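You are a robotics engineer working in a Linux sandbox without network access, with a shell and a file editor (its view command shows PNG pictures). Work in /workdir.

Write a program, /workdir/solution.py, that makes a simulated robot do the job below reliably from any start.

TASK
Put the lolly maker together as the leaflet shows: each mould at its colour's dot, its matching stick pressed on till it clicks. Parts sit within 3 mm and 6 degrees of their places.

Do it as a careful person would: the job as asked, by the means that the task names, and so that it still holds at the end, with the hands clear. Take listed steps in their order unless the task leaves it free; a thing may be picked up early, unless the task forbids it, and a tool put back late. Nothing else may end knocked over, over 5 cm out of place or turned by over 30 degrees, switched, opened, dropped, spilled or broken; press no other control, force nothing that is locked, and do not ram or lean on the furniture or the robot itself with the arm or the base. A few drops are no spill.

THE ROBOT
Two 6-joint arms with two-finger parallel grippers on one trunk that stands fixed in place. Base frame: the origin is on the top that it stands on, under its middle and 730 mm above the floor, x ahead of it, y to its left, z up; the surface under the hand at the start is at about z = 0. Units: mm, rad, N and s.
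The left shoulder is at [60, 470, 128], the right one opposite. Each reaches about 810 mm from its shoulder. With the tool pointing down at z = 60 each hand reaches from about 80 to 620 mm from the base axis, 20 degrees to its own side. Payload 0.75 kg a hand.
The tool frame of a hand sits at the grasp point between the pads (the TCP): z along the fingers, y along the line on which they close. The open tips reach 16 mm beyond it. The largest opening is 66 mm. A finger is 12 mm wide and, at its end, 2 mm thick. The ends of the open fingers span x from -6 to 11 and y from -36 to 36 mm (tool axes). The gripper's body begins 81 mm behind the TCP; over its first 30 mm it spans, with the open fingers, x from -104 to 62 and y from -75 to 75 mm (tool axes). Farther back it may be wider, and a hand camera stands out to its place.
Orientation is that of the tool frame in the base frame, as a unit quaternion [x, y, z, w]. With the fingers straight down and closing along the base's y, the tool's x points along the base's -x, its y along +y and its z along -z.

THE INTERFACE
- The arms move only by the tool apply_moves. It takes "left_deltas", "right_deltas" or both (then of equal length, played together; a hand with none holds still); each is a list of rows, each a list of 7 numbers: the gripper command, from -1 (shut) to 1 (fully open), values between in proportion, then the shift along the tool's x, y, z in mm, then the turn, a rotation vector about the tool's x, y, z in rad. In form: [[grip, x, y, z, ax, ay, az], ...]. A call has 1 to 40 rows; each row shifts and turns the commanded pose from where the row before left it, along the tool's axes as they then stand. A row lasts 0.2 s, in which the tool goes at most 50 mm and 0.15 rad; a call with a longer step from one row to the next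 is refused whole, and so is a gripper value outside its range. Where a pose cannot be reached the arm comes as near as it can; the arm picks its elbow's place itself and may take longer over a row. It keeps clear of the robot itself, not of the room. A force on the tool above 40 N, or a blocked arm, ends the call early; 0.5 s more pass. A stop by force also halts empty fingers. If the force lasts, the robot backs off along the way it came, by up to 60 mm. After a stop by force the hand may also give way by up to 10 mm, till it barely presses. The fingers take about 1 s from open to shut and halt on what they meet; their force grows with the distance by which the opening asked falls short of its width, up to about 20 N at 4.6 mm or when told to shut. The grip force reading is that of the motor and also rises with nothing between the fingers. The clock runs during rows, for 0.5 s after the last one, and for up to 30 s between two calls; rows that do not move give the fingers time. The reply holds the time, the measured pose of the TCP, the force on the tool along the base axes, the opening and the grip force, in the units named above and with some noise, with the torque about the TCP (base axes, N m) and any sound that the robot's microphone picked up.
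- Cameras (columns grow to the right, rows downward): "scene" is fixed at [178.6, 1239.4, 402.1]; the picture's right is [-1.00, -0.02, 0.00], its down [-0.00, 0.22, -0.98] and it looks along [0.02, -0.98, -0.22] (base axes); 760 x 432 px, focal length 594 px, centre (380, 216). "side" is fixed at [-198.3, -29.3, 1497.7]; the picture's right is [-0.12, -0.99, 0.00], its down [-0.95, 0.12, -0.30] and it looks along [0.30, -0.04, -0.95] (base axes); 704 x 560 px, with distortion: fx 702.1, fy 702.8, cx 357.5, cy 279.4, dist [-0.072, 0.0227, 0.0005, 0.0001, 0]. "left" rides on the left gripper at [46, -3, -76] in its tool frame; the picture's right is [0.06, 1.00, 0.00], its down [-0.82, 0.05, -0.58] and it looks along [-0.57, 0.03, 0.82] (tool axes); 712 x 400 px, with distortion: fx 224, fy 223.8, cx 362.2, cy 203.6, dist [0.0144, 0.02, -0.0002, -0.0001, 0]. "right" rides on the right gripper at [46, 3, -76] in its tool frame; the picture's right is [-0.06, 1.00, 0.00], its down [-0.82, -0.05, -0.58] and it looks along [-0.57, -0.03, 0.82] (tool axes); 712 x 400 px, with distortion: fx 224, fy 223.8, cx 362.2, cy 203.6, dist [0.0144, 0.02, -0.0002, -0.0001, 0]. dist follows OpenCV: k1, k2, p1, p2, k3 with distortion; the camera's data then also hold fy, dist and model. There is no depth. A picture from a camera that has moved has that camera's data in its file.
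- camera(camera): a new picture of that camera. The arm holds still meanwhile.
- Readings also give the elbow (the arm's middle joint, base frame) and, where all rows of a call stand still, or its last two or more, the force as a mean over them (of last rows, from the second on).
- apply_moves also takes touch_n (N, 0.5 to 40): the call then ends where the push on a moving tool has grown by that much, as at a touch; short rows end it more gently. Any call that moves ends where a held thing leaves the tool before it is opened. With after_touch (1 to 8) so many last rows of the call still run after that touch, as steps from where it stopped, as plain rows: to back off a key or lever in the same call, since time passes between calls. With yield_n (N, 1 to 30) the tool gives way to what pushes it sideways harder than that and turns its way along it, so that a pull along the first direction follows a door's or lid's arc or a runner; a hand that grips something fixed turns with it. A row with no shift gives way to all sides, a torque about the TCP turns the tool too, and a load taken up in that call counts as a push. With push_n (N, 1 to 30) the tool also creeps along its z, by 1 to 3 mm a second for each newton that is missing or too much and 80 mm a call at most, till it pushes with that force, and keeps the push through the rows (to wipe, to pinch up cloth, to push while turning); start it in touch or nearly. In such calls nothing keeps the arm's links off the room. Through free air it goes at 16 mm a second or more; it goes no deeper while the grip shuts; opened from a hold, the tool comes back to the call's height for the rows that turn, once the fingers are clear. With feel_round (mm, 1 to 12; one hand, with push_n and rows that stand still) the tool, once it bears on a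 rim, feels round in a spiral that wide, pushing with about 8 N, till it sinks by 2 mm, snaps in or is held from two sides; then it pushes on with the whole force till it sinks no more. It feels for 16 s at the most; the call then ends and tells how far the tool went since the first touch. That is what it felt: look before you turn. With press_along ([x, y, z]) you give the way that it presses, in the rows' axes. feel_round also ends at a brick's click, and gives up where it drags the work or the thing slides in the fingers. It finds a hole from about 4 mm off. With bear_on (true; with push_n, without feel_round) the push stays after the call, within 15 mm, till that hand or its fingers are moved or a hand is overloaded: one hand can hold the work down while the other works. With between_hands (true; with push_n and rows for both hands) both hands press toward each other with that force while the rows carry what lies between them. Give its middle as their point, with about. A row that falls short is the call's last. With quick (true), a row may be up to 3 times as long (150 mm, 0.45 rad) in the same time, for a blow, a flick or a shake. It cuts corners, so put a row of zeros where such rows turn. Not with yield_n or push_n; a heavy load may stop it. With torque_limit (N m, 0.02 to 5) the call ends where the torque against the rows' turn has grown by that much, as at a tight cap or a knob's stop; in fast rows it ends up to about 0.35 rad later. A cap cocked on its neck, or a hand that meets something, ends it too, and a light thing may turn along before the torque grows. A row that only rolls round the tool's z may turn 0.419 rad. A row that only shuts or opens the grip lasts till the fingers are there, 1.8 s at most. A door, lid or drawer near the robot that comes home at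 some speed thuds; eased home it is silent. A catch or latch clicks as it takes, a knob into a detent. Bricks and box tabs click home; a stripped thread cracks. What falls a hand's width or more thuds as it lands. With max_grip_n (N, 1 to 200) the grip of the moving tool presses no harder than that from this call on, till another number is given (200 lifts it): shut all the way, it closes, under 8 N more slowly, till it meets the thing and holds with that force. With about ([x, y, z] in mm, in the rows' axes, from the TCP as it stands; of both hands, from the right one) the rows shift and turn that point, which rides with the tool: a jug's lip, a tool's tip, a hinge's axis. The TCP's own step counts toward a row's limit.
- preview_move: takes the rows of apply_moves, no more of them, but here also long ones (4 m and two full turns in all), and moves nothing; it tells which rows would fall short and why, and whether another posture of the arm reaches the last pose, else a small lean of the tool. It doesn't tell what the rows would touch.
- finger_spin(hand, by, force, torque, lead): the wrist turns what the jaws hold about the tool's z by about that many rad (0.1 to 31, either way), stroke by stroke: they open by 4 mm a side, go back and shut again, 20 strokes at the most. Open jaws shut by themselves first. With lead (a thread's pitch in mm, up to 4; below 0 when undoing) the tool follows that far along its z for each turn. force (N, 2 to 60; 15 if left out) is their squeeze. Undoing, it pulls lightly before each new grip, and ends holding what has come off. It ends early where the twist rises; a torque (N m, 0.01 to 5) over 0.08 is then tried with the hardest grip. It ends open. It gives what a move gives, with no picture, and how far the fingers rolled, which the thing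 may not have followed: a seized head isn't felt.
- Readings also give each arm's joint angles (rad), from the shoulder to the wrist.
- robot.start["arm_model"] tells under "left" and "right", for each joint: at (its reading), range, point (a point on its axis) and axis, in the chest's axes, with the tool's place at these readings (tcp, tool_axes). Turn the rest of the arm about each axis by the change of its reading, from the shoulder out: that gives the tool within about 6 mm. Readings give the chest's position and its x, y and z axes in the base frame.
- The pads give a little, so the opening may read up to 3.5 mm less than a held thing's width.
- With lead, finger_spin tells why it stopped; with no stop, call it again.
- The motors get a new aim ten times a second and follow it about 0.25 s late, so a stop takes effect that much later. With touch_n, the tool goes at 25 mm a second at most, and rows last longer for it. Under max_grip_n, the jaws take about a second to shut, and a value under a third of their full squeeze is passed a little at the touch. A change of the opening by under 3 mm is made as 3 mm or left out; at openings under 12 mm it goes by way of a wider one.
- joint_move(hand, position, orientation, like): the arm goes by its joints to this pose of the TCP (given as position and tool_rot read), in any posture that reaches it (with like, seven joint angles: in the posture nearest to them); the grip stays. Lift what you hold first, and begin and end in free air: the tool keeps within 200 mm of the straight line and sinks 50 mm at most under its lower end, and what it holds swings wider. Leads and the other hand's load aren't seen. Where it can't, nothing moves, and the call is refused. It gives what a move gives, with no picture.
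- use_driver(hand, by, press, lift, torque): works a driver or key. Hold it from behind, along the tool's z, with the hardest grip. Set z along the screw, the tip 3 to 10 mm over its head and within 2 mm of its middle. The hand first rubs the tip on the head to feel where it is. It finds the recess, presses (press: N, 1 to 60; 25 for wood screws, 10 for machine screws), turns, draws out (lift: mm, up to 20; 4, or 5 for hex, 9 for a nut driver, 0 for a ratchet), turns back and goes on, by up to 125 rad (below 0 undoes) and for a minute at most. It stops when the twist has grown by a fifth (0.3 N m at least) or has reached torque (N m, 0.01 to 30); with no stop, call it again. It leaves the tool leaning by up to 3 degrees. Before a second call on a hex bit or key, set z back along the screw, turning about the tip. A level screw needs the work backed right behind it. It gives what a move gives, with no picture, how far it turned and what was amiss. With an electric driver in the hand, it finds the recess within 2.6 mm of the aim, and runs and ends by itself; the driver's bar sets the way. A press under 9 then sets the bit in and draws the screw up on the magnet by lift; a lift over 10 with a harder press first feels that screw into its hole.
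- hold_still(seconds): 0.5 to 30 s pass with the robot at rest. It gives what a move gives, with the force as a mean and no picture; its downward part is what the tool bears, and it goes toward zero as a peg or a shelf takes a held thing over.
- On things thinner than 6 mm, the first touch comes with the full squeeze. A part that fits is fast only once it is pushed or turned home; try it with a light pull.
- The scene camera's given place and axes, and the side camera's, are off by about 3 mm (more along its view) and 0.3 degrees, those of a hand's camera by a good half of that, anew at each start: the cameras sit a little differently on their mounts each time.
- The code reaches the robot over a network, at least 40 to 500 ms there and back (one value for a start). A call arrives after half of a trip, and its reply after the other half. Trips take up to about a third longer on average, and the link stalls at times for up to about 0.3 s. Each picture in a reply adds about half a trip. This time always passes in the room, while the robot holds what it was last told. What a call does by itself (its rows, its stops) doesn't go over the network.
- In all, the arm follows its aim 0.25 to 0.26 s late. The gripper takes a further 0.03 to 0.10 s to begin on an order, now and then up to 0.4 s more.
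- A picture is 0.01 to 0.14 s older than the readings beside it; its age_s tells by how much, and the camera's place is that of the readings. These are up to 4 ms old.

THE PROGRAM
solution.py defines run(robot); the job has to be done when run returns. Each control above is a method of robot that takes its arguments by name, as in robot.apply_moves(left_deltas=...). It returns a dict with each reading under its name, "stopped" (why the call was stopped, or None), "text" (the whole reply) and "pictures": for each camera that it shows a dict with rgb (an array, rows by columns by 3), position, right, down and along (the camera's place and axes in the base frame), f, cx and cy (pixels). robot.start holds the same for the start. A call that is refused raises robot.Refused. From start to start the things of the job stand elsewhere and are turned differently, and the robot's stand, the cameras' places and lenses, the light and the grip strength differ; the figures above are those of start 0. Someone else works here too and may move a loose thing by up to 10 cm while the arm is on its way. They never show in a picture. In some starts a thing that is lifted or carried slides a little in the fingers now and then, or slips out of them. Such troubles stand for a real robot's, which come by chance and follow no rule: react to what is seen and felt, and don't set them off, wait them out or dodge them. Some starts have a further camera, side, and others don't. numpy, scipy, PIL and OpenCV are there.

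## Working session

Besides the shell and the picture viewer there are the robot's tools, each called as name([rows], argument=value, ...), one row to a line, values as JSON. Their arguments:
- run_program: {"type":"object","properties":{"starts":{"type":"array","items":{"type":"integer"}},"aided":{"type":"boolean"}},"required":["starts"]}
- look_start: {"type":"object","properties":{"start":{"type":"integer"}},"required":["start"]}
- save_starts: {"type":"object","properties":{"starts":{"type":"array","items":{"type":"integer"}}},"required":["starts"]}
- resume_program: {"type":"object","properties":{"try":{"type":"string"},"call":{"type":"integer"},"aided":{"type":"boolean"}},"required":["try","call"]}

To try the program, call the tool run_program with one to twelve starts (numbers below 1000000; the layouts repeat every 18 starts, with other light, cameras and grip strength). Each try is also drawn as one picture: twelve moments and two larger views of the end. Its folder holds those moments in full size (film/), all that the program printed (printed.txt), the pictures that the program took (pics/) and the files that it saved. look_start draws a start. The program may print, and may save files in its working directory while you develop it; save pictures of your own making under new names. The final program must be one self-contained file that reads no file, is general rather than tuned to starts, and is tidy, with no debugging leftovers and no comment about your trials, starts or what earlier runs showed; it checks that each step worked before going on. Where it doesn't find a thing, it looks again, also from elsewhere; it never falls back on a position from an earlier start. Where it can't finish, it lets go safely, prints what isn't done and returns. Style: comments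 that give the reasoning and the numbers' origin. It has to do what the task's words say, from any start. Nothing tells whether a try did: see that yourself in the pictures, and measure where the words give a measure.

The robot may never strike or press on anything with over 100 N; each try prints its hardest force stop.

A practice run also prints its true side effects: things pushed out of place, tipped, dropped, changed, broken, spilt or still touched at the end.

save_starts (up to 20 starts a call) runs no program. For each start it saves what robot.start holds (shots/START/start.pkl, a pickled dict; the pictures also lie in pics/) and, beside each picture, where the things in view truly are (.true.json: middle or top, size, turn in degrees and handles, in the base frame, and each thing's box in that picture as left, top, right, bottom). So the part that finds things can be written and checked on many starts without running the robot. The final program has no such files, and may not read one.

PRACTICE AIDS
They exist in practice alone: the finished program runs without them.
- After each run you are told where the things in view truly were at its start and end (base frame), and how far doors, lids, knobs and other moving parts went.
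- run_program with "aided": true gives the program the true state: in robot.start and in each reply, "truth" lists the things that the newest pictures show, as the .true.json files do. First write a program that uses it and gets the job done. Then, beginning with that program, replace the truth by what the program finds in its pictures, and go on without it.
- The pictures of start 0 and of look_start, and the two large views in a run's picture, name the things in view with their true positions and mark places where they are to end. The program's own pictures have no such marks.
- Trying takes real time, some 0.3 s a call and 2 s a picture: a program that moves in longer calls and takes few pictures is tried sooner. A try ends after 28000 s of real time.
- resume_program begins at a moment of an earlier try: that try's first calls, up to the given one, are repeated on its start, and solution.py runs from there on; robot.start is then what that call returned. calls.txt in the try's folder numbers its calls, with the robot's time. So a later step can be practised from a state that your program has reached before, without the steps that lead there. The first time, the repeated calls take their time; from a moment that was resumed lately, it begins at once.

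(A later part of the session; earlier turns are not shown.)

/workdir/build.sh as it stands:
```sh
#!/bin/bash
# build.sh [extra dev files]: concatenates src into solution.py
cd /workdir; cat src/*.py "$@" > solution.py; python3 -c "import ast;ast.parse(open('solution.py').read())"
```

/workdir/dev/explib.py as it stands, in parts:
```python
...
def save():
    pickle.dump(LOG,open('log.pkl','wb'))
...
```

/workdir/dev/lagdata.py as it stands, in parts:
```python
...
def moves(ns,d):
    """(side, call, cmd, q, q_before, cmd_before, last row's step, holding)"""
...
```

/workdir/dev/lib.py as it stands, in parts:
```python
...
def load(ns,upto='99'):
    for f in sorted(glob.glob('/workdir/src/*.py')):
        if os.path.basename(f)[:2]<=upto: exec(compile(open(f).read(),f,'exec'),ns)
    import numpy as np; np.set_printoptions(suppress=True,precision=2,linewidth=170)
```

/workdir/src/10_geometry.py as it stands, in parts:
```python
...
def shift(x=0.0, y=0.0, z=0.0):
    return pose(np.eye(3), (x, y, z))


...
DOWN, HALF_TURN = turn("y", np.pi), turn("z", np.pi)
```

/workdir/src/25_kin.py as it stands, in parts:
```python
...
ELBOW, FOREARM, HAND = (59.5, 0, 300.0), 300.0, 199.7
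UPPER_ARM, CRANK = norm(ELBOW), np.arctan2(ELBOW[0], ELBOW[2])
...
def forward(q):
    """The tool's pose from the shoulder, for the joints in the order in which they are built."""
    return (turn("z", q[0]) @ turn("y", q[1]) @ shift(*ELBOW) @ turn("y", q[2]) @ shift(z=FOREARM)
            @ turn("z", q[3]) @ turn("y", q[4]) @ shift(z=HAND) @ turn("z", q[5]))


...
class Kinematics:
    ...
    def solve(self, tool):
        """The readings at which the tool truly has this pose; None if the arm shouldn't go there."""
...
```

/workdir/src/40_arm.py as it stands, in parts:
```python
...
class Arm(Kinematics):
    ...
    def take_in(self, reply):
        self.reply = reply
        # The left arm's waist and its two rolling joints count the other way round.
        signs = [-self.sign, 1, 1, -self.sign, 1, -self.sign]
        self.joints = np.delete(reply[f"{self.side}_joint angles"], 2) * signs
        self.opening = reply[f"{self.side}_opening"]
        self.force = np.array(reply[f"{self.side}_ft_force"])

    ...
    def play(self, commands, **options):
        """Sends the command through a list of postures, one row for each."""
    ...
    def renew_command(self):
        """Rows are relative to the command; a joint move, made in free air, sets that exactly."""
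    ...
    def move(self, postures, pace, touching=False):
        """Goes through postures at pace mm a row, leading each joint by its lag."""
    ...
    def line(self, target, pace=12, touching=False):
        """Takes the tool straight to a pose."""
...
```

```bash
cd /workdir && cat dev/rec.py dev/e6.py dev/ins.py dev/runlib.py dev/truth.py dev/draw.py dev/lib.py dev/q1.py dev/tscene.py dev/lagdata.py dev/l1.py; ls runs
```

```text
# ---- dev only ----
import pickle, time, traceback
class Recorder:
    def __init__(self, robot):
        self._r = robot; self.start = robot.start; self.Refused = robot.Refused
        self.log = [("start", {}, self._slim(robot.start))]
    def _slim(self, reply):
        r = dict(reply)
        r["pictures"] = {k: {a: b for a, b in v.items() if a != "rgb"} for k, v in reply.get("pictures", {}).items()}
        return r
    def __getattr__(self, name):
        def call(**kw):
            try:
                reply = getattr(self._r, name)(**kw)
            except self.Refused as e:
                self.log.append((name, kw, {"refused": str(e)})); raise
            self.log.append((name, kw, self._slim(reply)))
            return reply
        return call
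NOTES = []
_real_run = run
def run(robot):
    np.set_printoptions(suppress=True, precision=1, linewidth=170)
    r = Recorder(robot); globals()["REC"] = r
    try:
        _real_run(r)
    except Exception:
        print(traceback.format_exc()[-1500:])
    finally:
        pickle.dump(r.log, open("calls.pkl", "wb")); pickle.dump(NOTES, open("notes.pkl", "wb"))
        print("calls", len(r.log), "cpu", round(time.process_time()))
def LOG(kind,*what):
    if kind=='leg':
        name,leg=what; g=leg.grasp; t=np.degrees(np.arccos(-g.pose[2,2]))
        what=(name,f"{leg.arm.side[0].upper()}{'b' if g.pose[2,3]<-10 else ''}{'x' if abs(g.pose[0,1])>.5 else 'y'}{t:.0f}",round(float(leg.cost),1),leg.final,leg.goal,g.pose)
    NOTES.append((kind,what,len(REC.log)))
_fit=Scene.fit
def _logged_fit(self,thing,views,guess,*a,**k):
    r=_fit(self,thing,views,guess,*a,**k)
    if len(views)==1: NOTES.append(('fit',(thing.name,guess,*r,views[0].n),len(REC.log)))
    return r
Scene.fit=_logged_fit
_look=Arm.look
def _logged_look(self):
    v=_look(self); v.n=len(REC.log)-1; return v
Arm.look=_logged_look
def run(robot):
    job=Job(robot); globals()['JOB']=job
    m=job.calibrate(); print('cal',len(m),np.round(m.max(),2))
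    NOTES.append(('cal',{a.side:a.errors.copy() for a in job.arms},len(robot.log)))
    job.survey(); sc=job.scene
    NOTES.append(('survey',{t.name:t.place for t in sc.others()},len(robot.log)))
    for thing in [sc.frame]+sc.moulds+sc.sticks:
        for k in range(5):
            if thing not in job.done: job.advance(thing,k)
    for a in job.arms: job.park(a)
    print('finished')
# ins.py run first last [draw]: log of fits/legs between call indices; overlays into v/t.png
import sys; sys.path.insert(0,'dev'); import lib,runlib,truth,draw,pickle; lib.load(globals(),'55')
d=sys.argv[1]; lo,hi=int(sys.argv[2]),int(sys.argv[3]); mode=sys.argv[4] if len(sys.argv)>4 else ''
log,arms,views=runlib.load_run(globals(),d,only=range(lo,hi+1))
notes=pickle.load(open(d+'/notes.pkl','rb'))
sc=Scene(); sc.set_order(tuple(HUES)); TH={t.name:t for t in [sc.base,sc.frame,sc.holders]+sc.moulds+sc.sticks}
sv=[n for n in notes if n[0]=='survey'][0]
for k,p in sv[1].items(): TH[k].place=p
G=truth.gauge(globals(),list(TH.values()),truth.truths(globals(),log,sv[2]))
np.set_printoptions(precision=1); tiles=[]; ev=[]
for kind,w,i in notes:
    if not lo<=i<=hi+1: continue
    if kind=='fit':
        name,guess,place,n,share,vn=w; th=TH[name]; m=th.shape.middle
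        T=truth.truths(globals(),log[vn:vn+1]); dd=difference(place,guess)
        ev.append((vn,f"fit {name} n{n} sh{share:.2f} moved {norm(apply(place,m)-apply(guess,m)):.1f}/{norm(dd[3:])/DEG:.1f} z{place[2,3]:.1f} "+(truth.err(globals(),th,place,G@T[name]) if name in T else '')))
        if 'd' in mode and vn in views:
            t=draw.crop(globals(),views[vn],[th],apply(place,m),*((356,130,1.0) if th.kind in('frame','base') and 'w' in mode else (178,130,1.2) if 'w' not in mode else (356,130,1.0)),places=[place])
            cv2.putText(t,f'{vn} {name}',(5,15),0,.5,(255,255,0),1); tiles.append(t)
    elif kind=='leg': ev.append((i-.5,'LEG %s %s %s %s'%w[:4]))
    elif kind not in('cal','survey'): ev.append((i-.5,kind+' '+' '.join(str(x) for x in w)))
if 'm' in mode:
    for i in range(lo,min(hi+1,len(log))):
        name,kw,r=log[i]
        if name in('apply_moves','joint_move'):
            s=kw.get('hand') or ('left' if 'left_deltas' in kw else 'right')
            if 'refused' in r: ev.append((i,str(r))); continue
            q=np.delete(r[s+'_joint angles'],2)*([-1,1,1,-1,1,-1] if s=='left' else 1)
            ev.append((i,f"  {s[0]} rows{len(kw.get(s+'_deltas',[]))} {arms[s].tool(q)[:3,3]} F{np.array(r[s+'_ft_force']).round()} o{r[s+'_opening']} g{r[s+'_grasp_force']} {r['stopped'] or ''} {[v for k,v in r.items() if 'sound' in k or 'hear' in k] or ''}"))
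for i,t in sorted(ev,key=lambda e:e[0]): print(int(i+.5),t)
if tiles:
    c=2 if 'w' in mode else 3
    while len(tiles)%c: tiles.append(0*tiles[0])
    cv2.imwrite('v/t.png',np.vstack([np.hstack(tiles[i:i+c]) for i in range(0,len(tiles),c)])[...,::-1])
# helpers to replay a recorded run offline
import pickle,glob,cv2,numpy as np,os
def load_run(ns,d,errors=None,only=None):
    log=pickle.load(open(d+'/calls.pkl','rb'))
    start=log[0][2]
    arms={s:ns['Kinematics'](start,s) for s in('left','right')}
    if errors is None and os.path.exists(d+'/notes.pkl'):
        for n in pickle.load(open(d+'/notes.pkl','rb')):
            if n[0]=='cal': errors=n[1]
    if errors:
        for s in arms: arms[s].set_errors(errors[s].copy())
    views={}; files={s:[f for f in sorted(glob.glob(f'{d}/pics/*_{s}.png'),key=lambda f:int(os.path.basename(f).split('_')[0])) if not os.path.basename(f).startswith('000')] for s in arms}
    op={}
    for i,(name,kw,r) in enumerate(log):
        for s in arms: op[s]=r.get(s+'_opening',op.get(s))
        if name=='camera' and kw['camera'] in arms:
            s=kw['camera']; f=files[s].pop(0)
            if only is not None and i not in only: continue
            p=dict(r['pictures'][s]); p['rgb']=cv2.imread(f)[...,::-1].copy()
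            v=ns['View'](arms[s],p,op[s]); v.n=i; v.file=f; views[i]=v
    return log,arms,views
import numpy as np
def true_pose(ns,t):
    """pose of our origin from a truth entry"""
    n=t['name']; sh,tu=ns['shift'],ns['turn']; D=np.pi/180
    off={'stick':-10,'mould':41,'frame':16,'base':32}
    k=[k for k in off if k in n and 'tray' not in n]
    if not k: return None,None
    k=k[0]
    col=[c for c in ns['HUES'] if c in n]
    return (f'{col[0]} {k}' if col else k), sh(*t['centre'])@tu('z',t['yaw']*D)@tu('y',t.get('tilt',0)*D)@sh(z=-off[k])
def truths(ns,log,upto=None):
    T={}
    for name,kw,r in log[:upto]:
        for t in r.get('truth',[]) or []:
            n,p=true_pose(ns,t)
            T[n or t['name']]=p if n else t
    return T
def err(ns,thing,place,true):
    if place is None: return 'NONE'
    m=thing.shape.middle; d=ns['apply'](place,m)-ns['apply'](true,m)
    ax=np.degrees(np.arccos(np.clip(place[:3,2]@true[:3,2],-1,1)))
    ro=np.degrees(np.arccos(np.clip(abs(place[:3,1]@true[:3,1]),0,1)))
    return f'{d[0]:.1f},{d[1]:.1f},{d[2]:.1f} ax{ax:.1f} ro{ro:.1f}'
def gauge(ns,things,T):
    ap=ns['apply']; ok=[t for t in things if t.place is not None and t.name in T]
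    A=np.array([ap(t.place,t.shape.middle) for t in ok]); B=np.array([ap(T[t.name],t.shape.middle) for t in ok])
    s=ns['least_squares'](lambda x:(ap(ns['flat_pose'](*x),B)-A)[:,:2].ravel(),np.zeros(3),loss='cauchy')
    return ns['flat_pose'](*s.x)
def report(ns,things,T):
    G=gauge(ns,things,T); out=[]
    for t in things:
        if t.place is None: out.append(t.name+':NONE'); continue
        true=G@T[t.name]; m=t.shape.middle; d=np.linalg.norm(ns['apply'](t.place,m)-ns['apply'](true,m))
        ax=np.degrees(np.arccos(np.clip(t.place[:3,2]@true[:3,2],-1,1))); ro=np.degrees(np.arccos(np.clip(abs(t.place[:3,1]@true[:3,1]),0,1)))
        out.append(f'{t.name[0]}{t.kind[0]}:{d:.1f}/{max(ax,ro):.0f}')
    return ' '.join(out)
import numpy as np,cv2
def crop(ns,v,things,centre,hw,hh,sc,places=None):
    u=v.project(np.array(centre,float)).round().astype(int); u=np.clip(u,[hw,hh],v.size-[hw,hh])
    im=v.rgb[u[1]-hh:u[1]+hh,u[0]-hw:u[0]+hw]
    im=cv2.resize(im,None,fx=sc,fy=sc,interpolation=cv2.INTER_CUBIC)
    for k,t in enumerate(things):
        for shape,col in t.parts:
            _,px,_=v.silhouette(shape,t.place if places is None else places[k])
            for p in (px-(u-[hw,hh])+.5)*sc-.5: cv2.circle(im,tuple(np.round(p).astype(int).tolist()),1,(0,255,255),-1)
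    return im
import glob,pickle,sys,os
def load(ns,upto='99'):
    for f in sorted(glob.glob('/workdir/src/*.py')):
        if os.path.basename(f)[:2]<=upto: exec(compile(open(f).read(),f,'exec'),ns)
    import numpy as np; np.set_printoptions(suppress=True,precision=2,linewidth=170)
import sys,time; sys.path.insert(0,'dev'); import lib,tscene; lib.load(globals(),'55')
print({k:len(v) for k,v in GRASPS.items()})
def gname(th,g):
    t=np.degrees(np.arccos(-g.pose[2,2])); return f"{'b' if g.pose[2,3]<-10 else ''}{'x' if abs(g.pose[0,1])>.5 else 'y'}{t:.0f}"
for n in map(int,sys.argv[1:]):
    start,sc=tscene.scene_of(globals(),n); arms=[Kinematics(start,s) for s in('right','left')]
    b=sc.base.place; t0=time.time(); out=[]
    homes=[b@shift(z=32)]+[b@shift(44*(k-2),0,16) for k in range(5)]+[b@shift(44*(k-2),0,98) for k in range(5)]
    for th,home in zip([sc.frame]+sc.moulds+sc.sticks,homes):
        if th.place is None: out.append(th.name+' unseen'); th.place=home; continue
        o=[]
        for k in range(5):
            try: leg=plan(th,home,arms,sc,4+6*k)
            except Setback as e: o.append('!!'+str(e)); th.place=home; break
            o.append(f"{leg.arm.side[0].upper()}{gname(th,leg.grasp)}({leg.cost:.0f})"+('' if leg.final else f'@{leg.goal[0,3]:.0f},{leg.goal[1,3]:.0f}'))
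            th.place=shift(z=-leg.grasp.drop+3)@leg.goal if leg.final and leg.grasp.drop else leg.goal
            if leg.final and not leg.grasp.drop: break
        out.append(th.name[0]+th.kind[0]+':'+'>'.join(o))
    print(n,f'{time.time()-t0:.0f}s',' '.join(out),flush=True)
# scenes from the saved truth, for dry runs of the planner
import pickle,json,glob,numpy as np,truth
def scene_of(ns,n):
    start=pickle.load(open(f'/workdir/shots/{n}/start.pkl','rb')); T={}
    for f in glob.glob(f'/workdir/shots/{n}/pics/*.true.json'):
        J=json.load(open(f))
        for t in (J if isinstance(J,list) else J['things']):
            k,p=truth.true_pose(ns,t); T[k or t['name']]=p if k else t
    sc=ns['Scene'](); sc.set_order(tuple(ns['HUES'])); fp=ns['flat_pose']; D=np.pi/180
    for th in [sc.base,sc.frame]+sc.moulds+sc.sticks: th.place=T.get(th.name)
    g=lambda k:[v for kk,v in T.items() if k in kk][0]
    sc.trays=[fp(*g(k)['centre'][:2],(g(k)['yaw']+90)*D) for k in('parts tray','fittings tray')]
    L=g('leaflet'); leaf=fp(*L['centre'][:2],(L['yaw']+90)*D)@ns['shift'](-96)
    sc.fixtures=np.vstack([ns['ROBOT'],ns['apply'](leaf,ns['LEAFLET']),*(ns['apply'](t,ns['RIM'].points) for t in sc.trays)])
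    sc.holders.place=sc.trays[1]; sc.before_leaflet=True
    return start,sc
import pickle,numpy as np
def moves(ns,d):
    """(side, call, cmd, q, q_before, cmd_before, last row's step, holding)"""
    log=pickle.load(open(d+'/calls.pkl','rb')); C={}; Q={}; out=[]
    for i,(name,kw,r) in enumerate(log):
        if 'refused' in r or name not in('joint_move','apply_moves'): continue
        s=kw.get('hand') or ('left' if 'left_deltas' in kw else 'right'); sg=1 if s=='left' else -1
        q=np.delete(r[s+'_joint angles'],2)*[-sg,1,1,-sg,1,-sg]
        ik=lambda T:ns['inverse'](ns['shift'](-60,-470*sg,-128)@T)
        if name=='joint_move': C[s]=ns['pose'](ns['Rotation'].from_quat(kw['orientation']).as_matrix(),kw['position'])
        elif C.get(s) is not None:
            c0=ik(C[s]); path=[c0]
            for row in kw[s+'_deltas']: C[s]=C[s]@ns['twist'](row[1:]); path.append(ik(C[s]))
            if r['stopped']: C[s]=None
            else: out.append(dict(s=s,i=i,c=path[-1],q=q,q0=Q[s],c0=c0,path=np.array(path),F=np.array(r[s+'_ft_force']),g=r[s+'_grasp_force']))
        Q[s]=q
    return out
import sys; sys.path.insert(0,'dev'); import lib,lagdata; lib.load(globals(),'40')
def levers(q):
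    a=q[1]; b=q[1]+q[2]
    T=forward(np.r_[0,q[1:]]); el=59.5*np.cos(a)+300*np.sin(a); wr=el+300*np.sin(b)
    return np.array([el,wr-el,T[0,3]-wr])/100
W,H=420,300; im=np.full((H*2,W*3,3),255,np.uint8); cols=[(255,0,0),(0,160,0),(0,0,255),(200,0,200),(0,160,200),(90,90,90)]
for k,d in enumerate(sys.argv[1:]):
    for m in lagdata.moves(globals(),d):
        L=levers(m['q'])
        for j in range(6):
            dq=m['q'][j]-m['q0'][j]; p=m['path'][:,j]
            if abs(dq)<.006 or (np.diff(p)*np.sign(dq)<-1e-3).any(): continue
            x={1:(1.6*L[0]+L[1]+.3*L[2])/8,2:(L[1]+.3*L[2])/4}.get(j,.5+L[2]/4 if j==4 else abs(dq))
            y=(m['q'][j]-m['c'][j])*1000
            u=(int(j%3*W+20+np.clip(x,0,1)*380),int(j//3*H+(230-y*3.5 if j in(1,) else 150-y*7)))
            cv2.circle(im,u,2,cols[k],-1 if dq>0 else 1)
for j in range(6):
    for y in range(-20,70,10):
        v=int(j//3*H+(230-y*3.5 if j==1 else 150-y*7))
        if j//3*H<v<j//3*H+H: cv2.line(im,(j%3*W,v),(j%3*W+W-10,v),(200,200,200)); cv2.putText(im,str(y),(j%3*W,v),0,.35,0)
cv2.imwrite('v/t.png',im)
002_start0
003_start0
003_start10
004_start0
005_start0
005_start10
006_start0
006_start10
007_start0
008_start0
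008_start1
008_start10
008_start11
008_start13
008_start14
008_start15
008_start17
008_start2
008_start3
008_start8
008_start9
009_start0
009_start3
```

View /workdir/start0/pics/000_side.png

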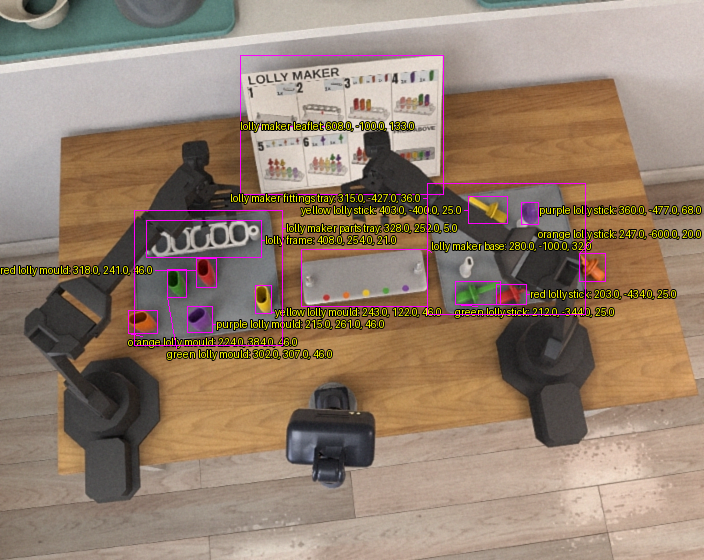

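```bash
cd /workdir && ls runs/009_start0 runs/009_start0/film && cat runs/009_start0/printed.txt | tail -20 && python3 dev/ins.py runs/009_start0 100 400 m | tail -90
```

```text
runs/009_start0:
calls.pkl
calls.txt
film
film.png
notes.pkl
pics
printed.txt
solution.py

runs/009_start0/film:
00_0s.png
01_20s.png
02_42s.png
03_62s.png
04_89s.png
05_110s.png
06_126s.png
07_148s.png
08_182s.png
09_220s.png
10_260s.png
11_302s.png
cal 18 0.45
Traceback (most recent call last):
  File "solution.py", line 1296, in run
    _real_run(r)
    ~~~~~~~~~^^^
  File "solution.py", line 1267, in run
    if thing not in job.done: job.advance(thing,k)
                              ~~~~~~~~~~~^^^^^^^^^
  File "solution.py", line 1246, in advance
    self.carry(leg.arm, leg)
    ~~~~~~~~~~^^^^^^^^^^^^^^
  File "solution.py", line 1223, in carry
    raise Setback(f"the {thing.name} didn't go down to its place")
<run_path>.Setback: the red mould didn't go down to its place

calls 185 cpu 17
101   l rows8 [409.7 253.2  63.4] F[ 2. -1.  6.] o66.0 g0.0  
102   l rows2 [411.5 253.1  65.1] F[-14.   6.  -0.] o66.0 g0.1  
103   l rows1 [414.1 252.4  66.2] F[-14.   7.  -0.] o66.0 g0.1  
104 fit frame n793 sh0.90 moved 0.6/0.3 z5.2 0.8,0.1,0.2 ax0.5 ro0.6
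105   l rows2 [413.9 252.5  62.9] F[ 3. -1.  6.] o66.0 g0.0  
106   l rows2 [413.  253.   54.7] F[ 2. -2.  7.] o66.0 g0.1  
107   l rows2 [412.7 254.7  48.7] F[ 2. -2.  6.] o66.0 g0.0  
108   l rows1 [414.1 252.9  43.4] F[-12.   7.   1.] o66.0 g0.1  
109   l rows2 [412.2 253.7  36.6] F[ 3. -1.  6.] o66.0 g0.1  
110   l rows3 [411.5 254.1  35.7] F[-6.  3.  3.] o58.5 g19.8  
111   l rows12 [410.9 255.5 110.6] F[  0.   0. -10.] o58.5 g20.2  
112 fit frame n638 sh0.74 moved 0.2/0.4 z79.9 -0.2,0.3,-0.1 ax0.6 ro0.6
113   l rows22 [118.2 -57.6  85.9] F[-4. 24. -5.] o58.5 g19.9  
114 fit frame n652 sh0.82 moved 0.0/0.4 z54.9 0.1,0.3,-2.1 ax0.7 ro0.6
115   l rows7 [117.8 -58.1  42. ] F[ 0. -3.  4.] o58.5 g19.7  
116   l rows3 [119.4 -61.6  42.6] F[-0. -4. -6.] o58.5 g19.8  
117   l rows2 [120.2 -59.5  43.5] F[-1. -3. -8.] o58.5 g20.0  
118   l rows2 [116.9 -56.8  40.6] F[  4. -25.  -4.] o58.5 g19.7  
119   l rows2 [120.7 -61.2  46.7] F[  0.  -2. -10.] o58.5 g19.9  
120   l rows1 [119.8 -58.   47.3] F[  3. -25.  -4.] o58.5 g20.6  
121   l rows1 [120.7 -60.3  52. ] F[-1.  1. -7.] o58.5 g19.8  
122   l rows1 [119.8 -60.8  51.1] F[  4. -24.  -1.] o58.5 g19.4  
123 fit frame n649 sh0.82 moved 0.0/0.1 z19.5 -0.2,0.1,-2.5 ax1.7 ro0.3
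124   l rows3 [119.2 -58.9  45.2] F[0. 1. 2.] o58.5 g19.9  
125   l rows1 [119.3 -58.4  44.2] F[-3. 22. -1.] o58.5 g20.1  
126   l rows1 [119.5 -58.8  44.6] F[-4. 21. -3.] o58.5 g19.9  
127   l rows1 [120.2 -59.6  45.1] F[-2. 21. -1.] o58.5 g19.8  
128   l rows2 [119.3 -59.8  41.5] F[ 2. -4.  5.] o58.5 g19.2  
129   l rows2 [120.3 -59.8  35.4] F[ 0. -5.  6.] o58.5 g20.2  
130   l rows1 [121.4 -59.9  29.7] F[ 0. -5.  5.] o58.5 g19.5  
131   l rows3 [121.4 -59.7  28.6] F[-0.  3.  4.] o66.0 g0.1  
132   l rows11 [121.4 -61.9 105.6] F[-0.  0. -9.] o66.0 g0.1  
133 fit frame n692 sh0.98 moved 1.2/0.2 z-1.8 0.1,-0.9,-1.8 ax0.2 ro0.6
134 LEG frame Rx0 1.0 True
134   l rows26 [294.5 482.6 268.5] F[12.  0.  5.] o66.0 g0.1  
135   r rows20 [122.6 -57.  107.2] F[ -2. -15.  -1.] o66.0 g0.1  
136 fit frame n679 sh0.99 moved 0.9/0.4 z-1.5 -0.2,-0.0,-1.5 ax0.1 ro0.5
137   r rows8 [122.8 -60.2  61. ] F[0. 2. 6.] o66.0 g0.0  
138 fit frame n787 sh0.95 moved 0.3/0.4 z-1.4 -0.1,-0.3,-1.4 ax0.3 ro0.6
139   r rows1 [121.1 -60.7  55.8] F[2. 2. 6.] o66.0 g0.2  
140   r rows2 [123.2 -61.4  50.5] F[-0.  2.  6.] o66.0 g0.0  
141   r rows1 [124.1 -61.1  44.4] F[-0.  2.  6.] o66.0 g0.1  
142   r rows2 [122.7 -59.3  38.6] F[1. 2. 6.] o66.0 g0.0  
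143   r rows2 [124.3 -59.7  34. ] F[0. 3. 6.] o66.0 g0.0  
144   r rows3 [124.3 -59.5  33.2] F[-2. -2.  5.] o58.1 g20.2  
145   r rows12 [125.5 -61.  106. ] F[ -1.   1. -10.] o58.1 g20.0  
146 fit frame n731 sh0.78 moved 0.8/0.6 z70.9 -0.2,0.9,-2.1 ax3.0 ro1.7
147   r rows32 [ 275.1 -102.9  142.8] F[-1. -2. -8.] o58.1 g19.8  
148 fit frame n710 sh0.33 moved 0.1/1.1 z107.8 0.6,1.0,-1.2 ax0.7 ro0.6
148 fit base n75 sh0.57 moved 0.8/0.1 z0.2 0.2,0.6,0.2 ax0.0 ro0.0
149   r rows7 [ 276.3 -100.6  104.1] F[2. 2. 5.] o58.1 g19.9  
150 fit frame n708 sh0.35 moved 0.1/1.0 z69.0 -0.2,0.7,-2.0 ax1.1 ro0.4
150 fit base n53 sh0.43 moved 1.0/0.0 z0.1 0.1,1.0,0.1 ax0.0 ro0.0
151   r rows1 [ 275.5 -100.5  101.5] F[ 1. -1.  4.] o58.1 g19.8  
152   r rows1 [ 276.1 -100.1  103.2] F[ -8. -14.  -4.] o58.1 g20.1  
153   r rows2 [ 276.7 -100.9   97.8] F[1. 2. 4.] o58.1 g19.8  
154   r rows2 [ 277.2 -100.1   94.6] F[ 1.  5. 10.] o58.1 g20.1  
155   r rows2 [276.9 -99.5  86.3] F[2. 2. 6.] o58.1 g19.7  
156   r rows2 [ 277.  -100.4   77.3] F[2. 4. 6.] o58.1 g19.5  
157   r rows2 [ 277.2 -100.    72.9] F[3. 3. 6.] o58.1 g19.9  
158   r rows1 [277.4 -99.7  69.4] F[-1. -2.  7.] o58.1 g20.6  
159   r rows3 [277.4 -99.7  69.4] F[1. 1. 1.] o66.0 g0.1  
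160   r rows10 [ 276.2 -100.5  138.7] F[-1.  0. -8.] o66.0 g0.1  
161 fit base n7 sh1.00 moved 0.6/0.1 z-0.0 -0.2,0.7,-0.0 ax0.0 ro0.0
162 LEG red mould Lx0 2.6 True
162   r rows28 [ 296.4 -479.   260.8] F[12.  0.  5.] o66.0 g0.0  
163   l rows28 [316.4 243.  151.7] F[-5.  5.  2.] o39.1 g0.1  
164 fit red mould n69 sh1.00 moved 1.2/1.1 z5.9 0.1,-1.0,0.9 ax1.0 ro0.9
165   l rows7 [317.4 239.1 105.7] F[ 2. -0.  6.] o39.1 g0.0  
166 fit red mould n93 sh0.98 moved 0.9/0.3 z5.4 -0.1,-0.3,0.4 ax0.9 ro0.9
167   l rows1 [317.7 239.6  98.6] F[ 1. -0.  6.] o39.1 g0.1  
168   l rows2 [316.7 240.   92.4] F[ 2. -1.  6.] o39.1 g0.0  
169   l rows2 [316.4 240.3  86.8] F[ 1. -1.  6.] o39.1 g0.0  
170   l rows1 [316.5 241.2  81.9] F[ 1. -2.  7.] o39.1 g0.1  
171   l rows1 [318.2 240.5  75.1] F[ 1. -2.  7.] o39.1 g0.1  
172   l rows3 [317.9 241.3  73.2] F[ 3. -3.  8.] o25.8 g19.5  
173   l rows13 [317.5 240.7 159.3] F[ 1.  0. -9.] o25.8 g19.9  
174 fit red mould n73 sh1.00 moved 0.6/1.3 z92.1 -1.5,-0.6,1.1 ax3.7 ro2.3
175   l rows28 [283.7 -11.8 178.2] F[-9. 18. -5.] o25.8 g20.2  
176 fit red mould n73 sh0.92 moved 0.3/0.4 z110.6 -1.2,0.2,-0.4 ax1.2 ro0.6
176 fit base n102 sh1.00 moved 0.5/0.1 z-0.0 -0.0,0.0,-0.0 ax0.0 ro0.0
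177   l rows10 [283.4 -12.2 134.2] F[ 14. -27.   5.] o25.8 g20.5  
178   l rows2 [283.8 -12.3 136.9] F[ 0.  2. -9.] o25.8 g20.2  
179 fit red mould n73 sh0.96 moved 0.5/0.6 z68.6 -0.7,-0.2,-0.4 ax0.6 ro1.1
179 fit base n116 sh1.00 moved 0.5/0.1 z0.3 -0.4,-0.2,0.3 ax0.0 ro0.1
180   l rows2 [283.5 -12.3 134.8] F[ 14. -26.   5.] o25.8 g19.7  
181   l rows1 [282.5 -13.1 129.6] F[ 13. -27.   5.] o25.8 g19.8  
182   l rows2 [282.7 -12.7 121.8] F[ 13. -26.   3.] o25.8 g20.3  
183   l rows2 [282.  -13.  115.5] F[ 12. -27.   3.] o25.8 g19.7  
184   l rows2 [282.9 -12.3 114. ] F[ 11. -23.   2.] o25.8 g19.8  
```

```bash
cd /workdir && cat > dev/l2.py <<'EOF'
import sys; sys.path.insert(0,'dev'); import lib,lagdata; lib.load(globals(),'40')
def U(q):
    e=UPPER_ARM*np.cos(q[1]+CRANK); f=FOREARM*np.cos(q[1]+q[2])
    return (1.6*e+f+0.3*(forward(q)[2,3]-e-f))/800
def tau(q): return np.array([(U(q-d)-U(q+d))/2e-3 for d in np.eye(6)*1e-3])
R=[]; FZ=[]
for k,d in enumerate(sys.argv[1:]):
    for m in lagdata.moves(globals(),d):
        t=tau(m['q']); FZ.append(m['F'][2])
        for j in range(6):
            dq=m['q'][j]-m['q0'][j]; p=m['path'][:,j]
            if abs(dq)<.004 or (np.diff(p)*np.sign(dq)<-1e-3).any(): continue
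            R.append((k,j,dq<0,t[j],(m['q'][j]-m['c'][j])*1000,abs(dq),m['s']=='left',abs(p[-1]-p[-2])))
R=np.array(R,float); print('Fz',np.percentile(FZ,[0,1,50,90,99,99.8,100]))
for j in range(6):
    for f in (0,1):
        r=R[(R[:,1]==j)&(R[:,2]==f)]; A=np.c_[np.ones(len(r)),r[:,3]]; c=np.linalg.lstsq(A,r[:,4],rcond=1e-6)[0]; e=r[:,4]-A@c
        big=r[:,5]>.04
        grp=[e[(r[:,0]==k)&(r[:,6]==s)].mean() for k in np.unique(r[:,0]) for s in (0,1) if ((r[:,0]==k)&(r[:,6]==s)).sum()>6]
        print(j,f,len(r),c.round(1),'tau',r[:,3].min().round(2),r[:,3].max().round(2),'sd',e.std().round(1),'big',e[big].mean().round(1),e[big].std().round(1),'small',(~big).sum(),e[~big].mean().round(1),e[~big].std().round(1),'between runs',np.std(grp).round(1))
EOF
python3 dev/l2.py runs/008_* runs/009_* 2>&1 | grep -v Warn
```

```text
Fz [-16.   -12.48   2.6    6.6    7.94   8.85   9.6 ]
0 0 263 [-3.9  0. ] tau 0.0 0.0 sd 4.2 big -0.3 4.2 small 37 1.6 3.4 between runs 1.0
0 1 236 [4.1 0. ] tau 0.0 0.0 sd 3.8 big 0.2 3.9 small 38 -1.0 3.0 between runs 1.2
1 0 239 [-6.3 10.3] tau 0.23 0.89 sd 4.1 big -0.0 4.2 small 46 0.0 3.3 between runs 1.7
1 1 278 [12.9 44.1] tau 0.02 0.84 sd 3.8 big 0.2 3.7 small 19 -2.8 3.5 between runs 1.2
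2 0 303 [ 33.6 -95.9] tau 0.3 0.43 sd 5.7 big -0.6 5.5 small 48 3.0 5.4 between runs 2.0
2 1 240 [10.  20.9] tau 0.32 0.41 sd 6.7 big -0.2 6.8 small 19 1.9 5.7 between runs 2.3
3 0 243 [ -4. 147.] tau -0.05 0.06 sd 3.8 big -0.2 3.7 small 27 1.9 3.6 between runs 1.5
3 1 259 [  3.4 142.3] tau -0.05 0.06 sd 4.2 big 0.4 4.2 small 32 -2.9 2.9 between runs 1.2
4 0 264 [ -5.7 -22.7] tau -0.03 0.04 sd 5.1 big -0.2 5.3 small 43 1.0 3.9 between runs 1.6
4 1 279 [ 5.1 87.1] tau -0.03 0.05 sd 5.5 big 0.9 5.0 small 56 -3.5 5.7 between runs 1.8
5 0 258 [-4.1  0. ] tau 0.0 0.0 sd 5.2 big -0.3 5.2 small 28 2.7 4.4 between runs 1.6
5 1 248 [4.1 0. ] tau 0.0 0.0 sd 5.6 big 0.3 5.7 small 33 -1.8 4.2 between runs 1.9
```

```bash
cd /workdir && cat > dev/l3.py <<'EOF'
import sys; sys.path.insert(0,'dev'); import lib,lagdata,glob; lib.load(globals(),'40')
def U(q):
    e=UPPER_ARM*np.cos(q[1]+CRANK); f=FOREARM*np.cos(q[1]+q[2])
    return (1.6*e+f+0.3*(forward(q)[2,3]-e-f))/800
def tau(q): return np.array([(U(q-d)-U(q+d))/2e-3 for d in np.eye(6)*1e-3])
R=[]
for k,d in enumerate(sys.argv[1:]):
    for m in lagdata.moves(globals(),d):
        t=tau(m['q'])
        for j in range(6):
            dq=m['q'][j]-m['q0'][j]; p=m['path'][:,j]
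            if abs(dq)<.004 or (np.diff(p)*np.sign(dq)<-1e-3).any(): continue
            R.append((k,j,dq<0,t[j],(m['q'][j]-m['c'][j])*1000,abs(dq),m['s']=='left',abs(p[-1]-p[-2]),m['q'][j],m['c'][j],m['i']))
R=np.array(R,float)
for j in range(6):
    r=R[R[:,1]==j]; e=np.zeros(len(r))
    for f in (0,1):
        s=r[:,2]==f; A=np.c_[np.ones(s.sum()),r[s,3]]; e[s]=r[s,4]-A@np.linalg.lstsq(A,r[s,4],rcond=1e-6)[0]
    sg=np.where(r[:,2]==1,-1,1)
    # dependence on the last row's step
    b=np.digitize(r[:,7],[.005,.015,.03,.06]); print(j,'overshoot by last step',[(int((b==k).sum()),round(float((e*sg)[b==k].mean()),1),round(float((e*sg)[b==k].std()),1)) for k in range(5) if (b==k).sum()>3])
    # periodogram per run and arm
    K=np.arange(1,700,.25); P=np.zeros((2,len(K))); n=0
    for k in np.unique(r[:,0]):
        for s in(0,1):
            g=(r[:,0]==k)&(r[:,6]==s)
            if g.sum()>10:
                for w,ee in enumerate((e[g],(e*sg)[g])):
                    ee=ee-ee.mean(); P[w]+=abs(np.exp(1j*np.outer(K,r[g,8]))@ee)**2/(ee@ee)
                n+=1
    print('   peaks',[(K[p.argmax()],round(p.max()/n,1)) for p in P])
EOF
python3 dev/l3.py runs/008_* runs/009_* 2>&1 | grep -v Warn
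```

```text
0 overshoot by last step [(46, 2.3, 3.4), (62, 0.4, 2.5), (118, 0.8, 3.3), (137, 0.3, 3.6), (136, -1.9, 4.8)]
   peaks [(np.float64(203.0), np.float64(2.1)), (np.float64(304.5), np.float64(2.2))]
1 overshoot by last step [(22, 2.3, 4.1), (102, 0.9, 3.8), (86, -0.1, 3.9), (165, 0.3, 3.8), (142, -1.3, 3.8)]
   peaks [(np.float64(639.25), np.float64(2.3)), (np.float64(369.25), np.float64(2.2))]
2 overshoot by last step [(33, 3.0, 5.5), (100, 1.4, 5.0), (64, 1.6, 6.5), (166, -1.0, 5.9), (180, -1.0, 6.5)]
   peaks [(np.float64(3.0), np.float64(2.2)), (np.float64(188.75), np.float64(1.8))]
3 overshoot by last step [(62, 3.1, 3.0), (109, 1.3, 2.8), (137, 0.4, 2.9), (104, -0.1, 3.5), (90, -4.1, 4.6)]
   peaks [(np.float64(482.25), np.float64(2.0)), (np.float64(135.5), np.float64(2.1))]
4 overshoot by last step [(57, 3.6, 4.7), (93, 2.0, 5.5), (204, 0.7, 5.0), (44, -0.9, 4.5), (145, -3.4, 4.0)]
   peaks [(np.float64(645.5), np.float64(2.0)), (np.float64(403.5), np.float64(1.8))]
5 overshoot by last step [(51, 3.5, 3.8), (39, 1.7, 5.2), (120, 0.4, 4.4), (112, -0.3, 5.2), (184, -1.4, 5.9)]
   peaks [(np.float64(23.0), np.float64(2.1)), (np.float64(151.25), np.float64(2.5))]
```

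```bash
cd /workdir && cat > dev/e7.py <<'EOF'
def run(robot):
    out=[]
    for side,p in (("left",(283,-12,200)),("right",(283,-250,200))):
        arm=Arm(robot,side); other=Arm(robot,"left" if side=="right" else "right")
        if side=="left":
            other.renew_command(); other.move([other.solve(shift(300,-480,260)@DOWN)],35)
        else:
            other.take_in(last); other.renew_command(); other.move([other.solve(shift(300,480,260)@DOWN)],35); arm.take_in(other.reply)
        arm.renew_command(); arm.move([arm.solve(shift(*p)@DOWN)],35)
        for step,n in ((.0015,60),(-.0015,70),(.004,35),(-.004,35)):
            for k in range(n):
                arm.play([arm.command+step*np.array([1,1,-1,1,1,1])])
                out.append((side=="left",*arm.command,*arm.joints,*arm.force))
        last=arm.reply
    np.save("steps.npy",np.array(out))
EOF
./build.sh dev/e7.py
```

```text
(no output)
```

run_program(starts=[0], aided=true)

```text
start 0: the program crashed; ended at 5 s after 3 calls; force stops 0; side effects: none; picture: runs/010_start0/film.png
truly, at the start (base frame, mm): lolly maker base middle [280.0, -100.0, 32.0], turned -90.0 degrees; lolly frame middle [408.0, 254.0, 21.0], turned -89.0 degrees; red lolly mould middle [318.0, 241.0, 46.0], turned -90.0 degrees; orange lolly mould middle [224.0, 384.0, 46.0], turned -171.0 degrees; yellow lolly mould middle [243.0, 122.0, 46.0], turned 89.0 degrees; green lolly mould middle [302.0, 307.0, 46.0], turned -89.0 degrees; purple lolly mould middle [215.0, 261.0, 46.0], turned 34.0 degrees; red lolly stick middle [203.0, -434.0, 25.0], turned 104.0 degrees; orange lolly stick middle [247.0, -600.0, 20.0], turned -134.0 degrees; yellow lolly stick middle [403.0, -400.0, 25.0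], turned -121.0 degrees; green lolly stick middle [212.0, -344.0, 25.0], turned 99.0 degrees; purple lolly stick middle [360.0, -477.0, 68.0], turned -89.0 degrees; lolly maker parts tray middle [328.0, 252.0, 5.0], turned -89.0 degrees; lolly maker leaflet middle [608.0, -100.0, 133.0], turned -91.0 degrees; lolly maker fittings tray middle [315.0, -427.0, 36.0], turned -89.0 degrees
truly, at the end (base frame, mm): lolly maker base middle [280.0, -100.0, 32.0], turned -90.0 degrees; lolly frame middle [408.0, 254.0, 21.0], turned -89.0 degrees; red lolly mould middle [318.0, 241.0, 46.0], turned -90.0 degrees; orange lolly mould middle [224.0, 384.0, 46.0], turned -171.0 degrees; yellow lolly mould middle [243.0, 122.0, 46.0], turned 89.0 degrees; green lolly mould middle [302.0, 307.0, 46.0], turned -89.0 degrees; purple lolly mould middle [215.0, 261.0, 46.0], turned 34.0 degrees; red lolly stick middle [203.0, -434.0, 25.0], turned 104.0 degrees; orange lolly stick middle [247.0, -600.0, 20.0], turned -134.0 degrees; yellow lolly stick middle [403.0, -400.0, 25.0], turned -121.0 degrees; green lolly stick middle [212.0, -344.0, 25.0], turned 99.0 degrees; purple lolly stick middle [360.0, -477.0, 68.0], turned -89.0 degrees; lolly maker parts tray middle [328.0, 252.0, 5.0], turned -89.0 degrees; lolly maker fittings tray middle [315.0, -427.0, 36.0], turned -89.0 degrees; lolly maker leaflet middle [608.0, -100.0, 133.0], turned -91.0 degrees
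Traceback (most recent call last):
  File "solution.py", line 1267, in run
    arm.renew_command(); arm.move([arm.solve(shift(*p)@DOWN)],35)
                         ~~~~~~~~^^^^^^^^^^^^^^^^^^^^^^^^^^^^^^^^
  File "solution.py", line 524, in move
    falling = (q < at).astype(int)
               ^^^^^^
TypeError: '>' not supported between instances of 'float' and 'NoneType'
```

```bash
cd /workdir && sed -i 's/("left",(283,-12,200))/("left",(283,10,140))/' dev/e7.py && ./build.sh dev/e7.py && cat > dev/l4.py <<'EOF'
import numpy as np,cv2,sys
D=np.load(sys.argv[1]); W,H=400,150; im=np.full((H*6,W*2,3),255,np.uint8)
for s in(0,1):
    d=D[D[:,0]==s]
    for j in range(6):
        y=(d[:,7+j]-d[:,1+j])*1000; off=20 if j==1 else 0; sc=2 if j in(1,2) else 5
        for t in range(-20,61,10):
            v=int(j*H+H/2-(t-off)*sc)
            if j*H<v<j*H+H: cv2.line(im,(s*W,v),(s*W+W-4,v),(220,220,220)); cv2.putText(im,str(t),(s*W,v),0,.3,0)
        cv2.polylines(im,[np.c_[s*W+np.arange(len(y))*2,j*H+H/2-(y-off)*sc].astype(np.int32)],False,(200,0,0))
        cv2.line(im,(0,j*H),(2*W,j*H),0)
cv2.imwrite('v/t.png',im)
EOF
```

```text
(no output)
```

run_program(starts=[0], aided=true)

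```text
start 0: the program ran to its end; ended at 372 s after 408 calls; force stops 0; side effects: none; picture: runs/011_start0/film.png
truly, at the start (base frame, mm): lolly maker base middle [280.0, -100.0, 32.0], turned -90.0 degrees; lolly frame middle [408.0, 254.0, 21.0], turned -89.0 degrees; red lolly mould middle [318.0, 241.0, 46.0], turned -90.0 degrees; orange lolly mould middle [224.0, 384.0, 46.0], turned -171.0 degrees; yellow lolly mould middle [243.0, 122.0, 46.0], turned 89.0 degrees; green lolly mould middle [302.0, 307.0, 46.0], turned -89.0 degrees; purple lolly mould middle [215.0, 261.0, 46.0], turned 34.0 degrees; red lolly stick middle [203.0, -434.0, 25.0], turned 104.0 degrees; orange lolly stick middle [247.0, -600.0, 20.0], turned -134.0 degrees; yellow lolly stick middle [403.0, -400.0, 25.0], turned -121.0 degrees; green lolly stick middle [212.0, -344.0, 25.0], turned 99.0 degrees; purple lolly stick middle [360.0, -477.0, 68.0], turned -89.0 degrees; lolly maker parts tray middle [328.0, 252.0, 5.0], turned -89.0 degrees; lolly maker leaflet middle [608.0, -100.0, 133.0], turned -91.0 degrees; lolly maker fittings tray middle [315.0, -427.0, 36.0], turned -89.0 degrees
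truly, at the end (base frame, mm): lolly maker base middle [280.0, -100.0, 32.0], turned -90.0 degrees; lolly frame middle [408.0, 254.0, 21.0], turned -89.0 degrees; red lolly mould middle [318.0, 241.0, 46.0], turned -90.0 degrees; orange lolly mould middle [224.0, 384.0, 46.0], turned -171.0 degrees; yellow lolly mould middle [243.0, 122.0, 46.0], turned 89.0 degrees; green lolly mould middle [302.0, 307.0, 46.0], turned -89.0 degrees; purple lolly mould middle [215.0, 261.0, 46.0], turned 34.0 degrees; red lolly stick middle [203.0, -434.0, 25.0], turned 104.0 degrees; orange lolly stick middle [247.0, -600.0, 20.0], turned -134.0 degrees; yellow lolly stick middle [403.0, -400.0, 25.0], turned -121.0 degrees; green lolly stick middle [212.0, -344.0, 25.0], turned 99.0 degrees; purple lolly stick middle [360.0, -477.0, 68.0], turned -89.0 degrees; lolly maker fittings tray middle [315.0, -427.0, 36.0], turned -89.0 degrees; lolly maker parts tray middle [328.0, 252.0, 5.0], turned -89.0 degrees; lolly maker leaflet middle [608.0, -100.0, 133.0], turned -91.0 degrees
```

```bash
cd /workdir && python3 dev/l4.py runs/011_start0/steps.npy
```

```text
(no output)
```

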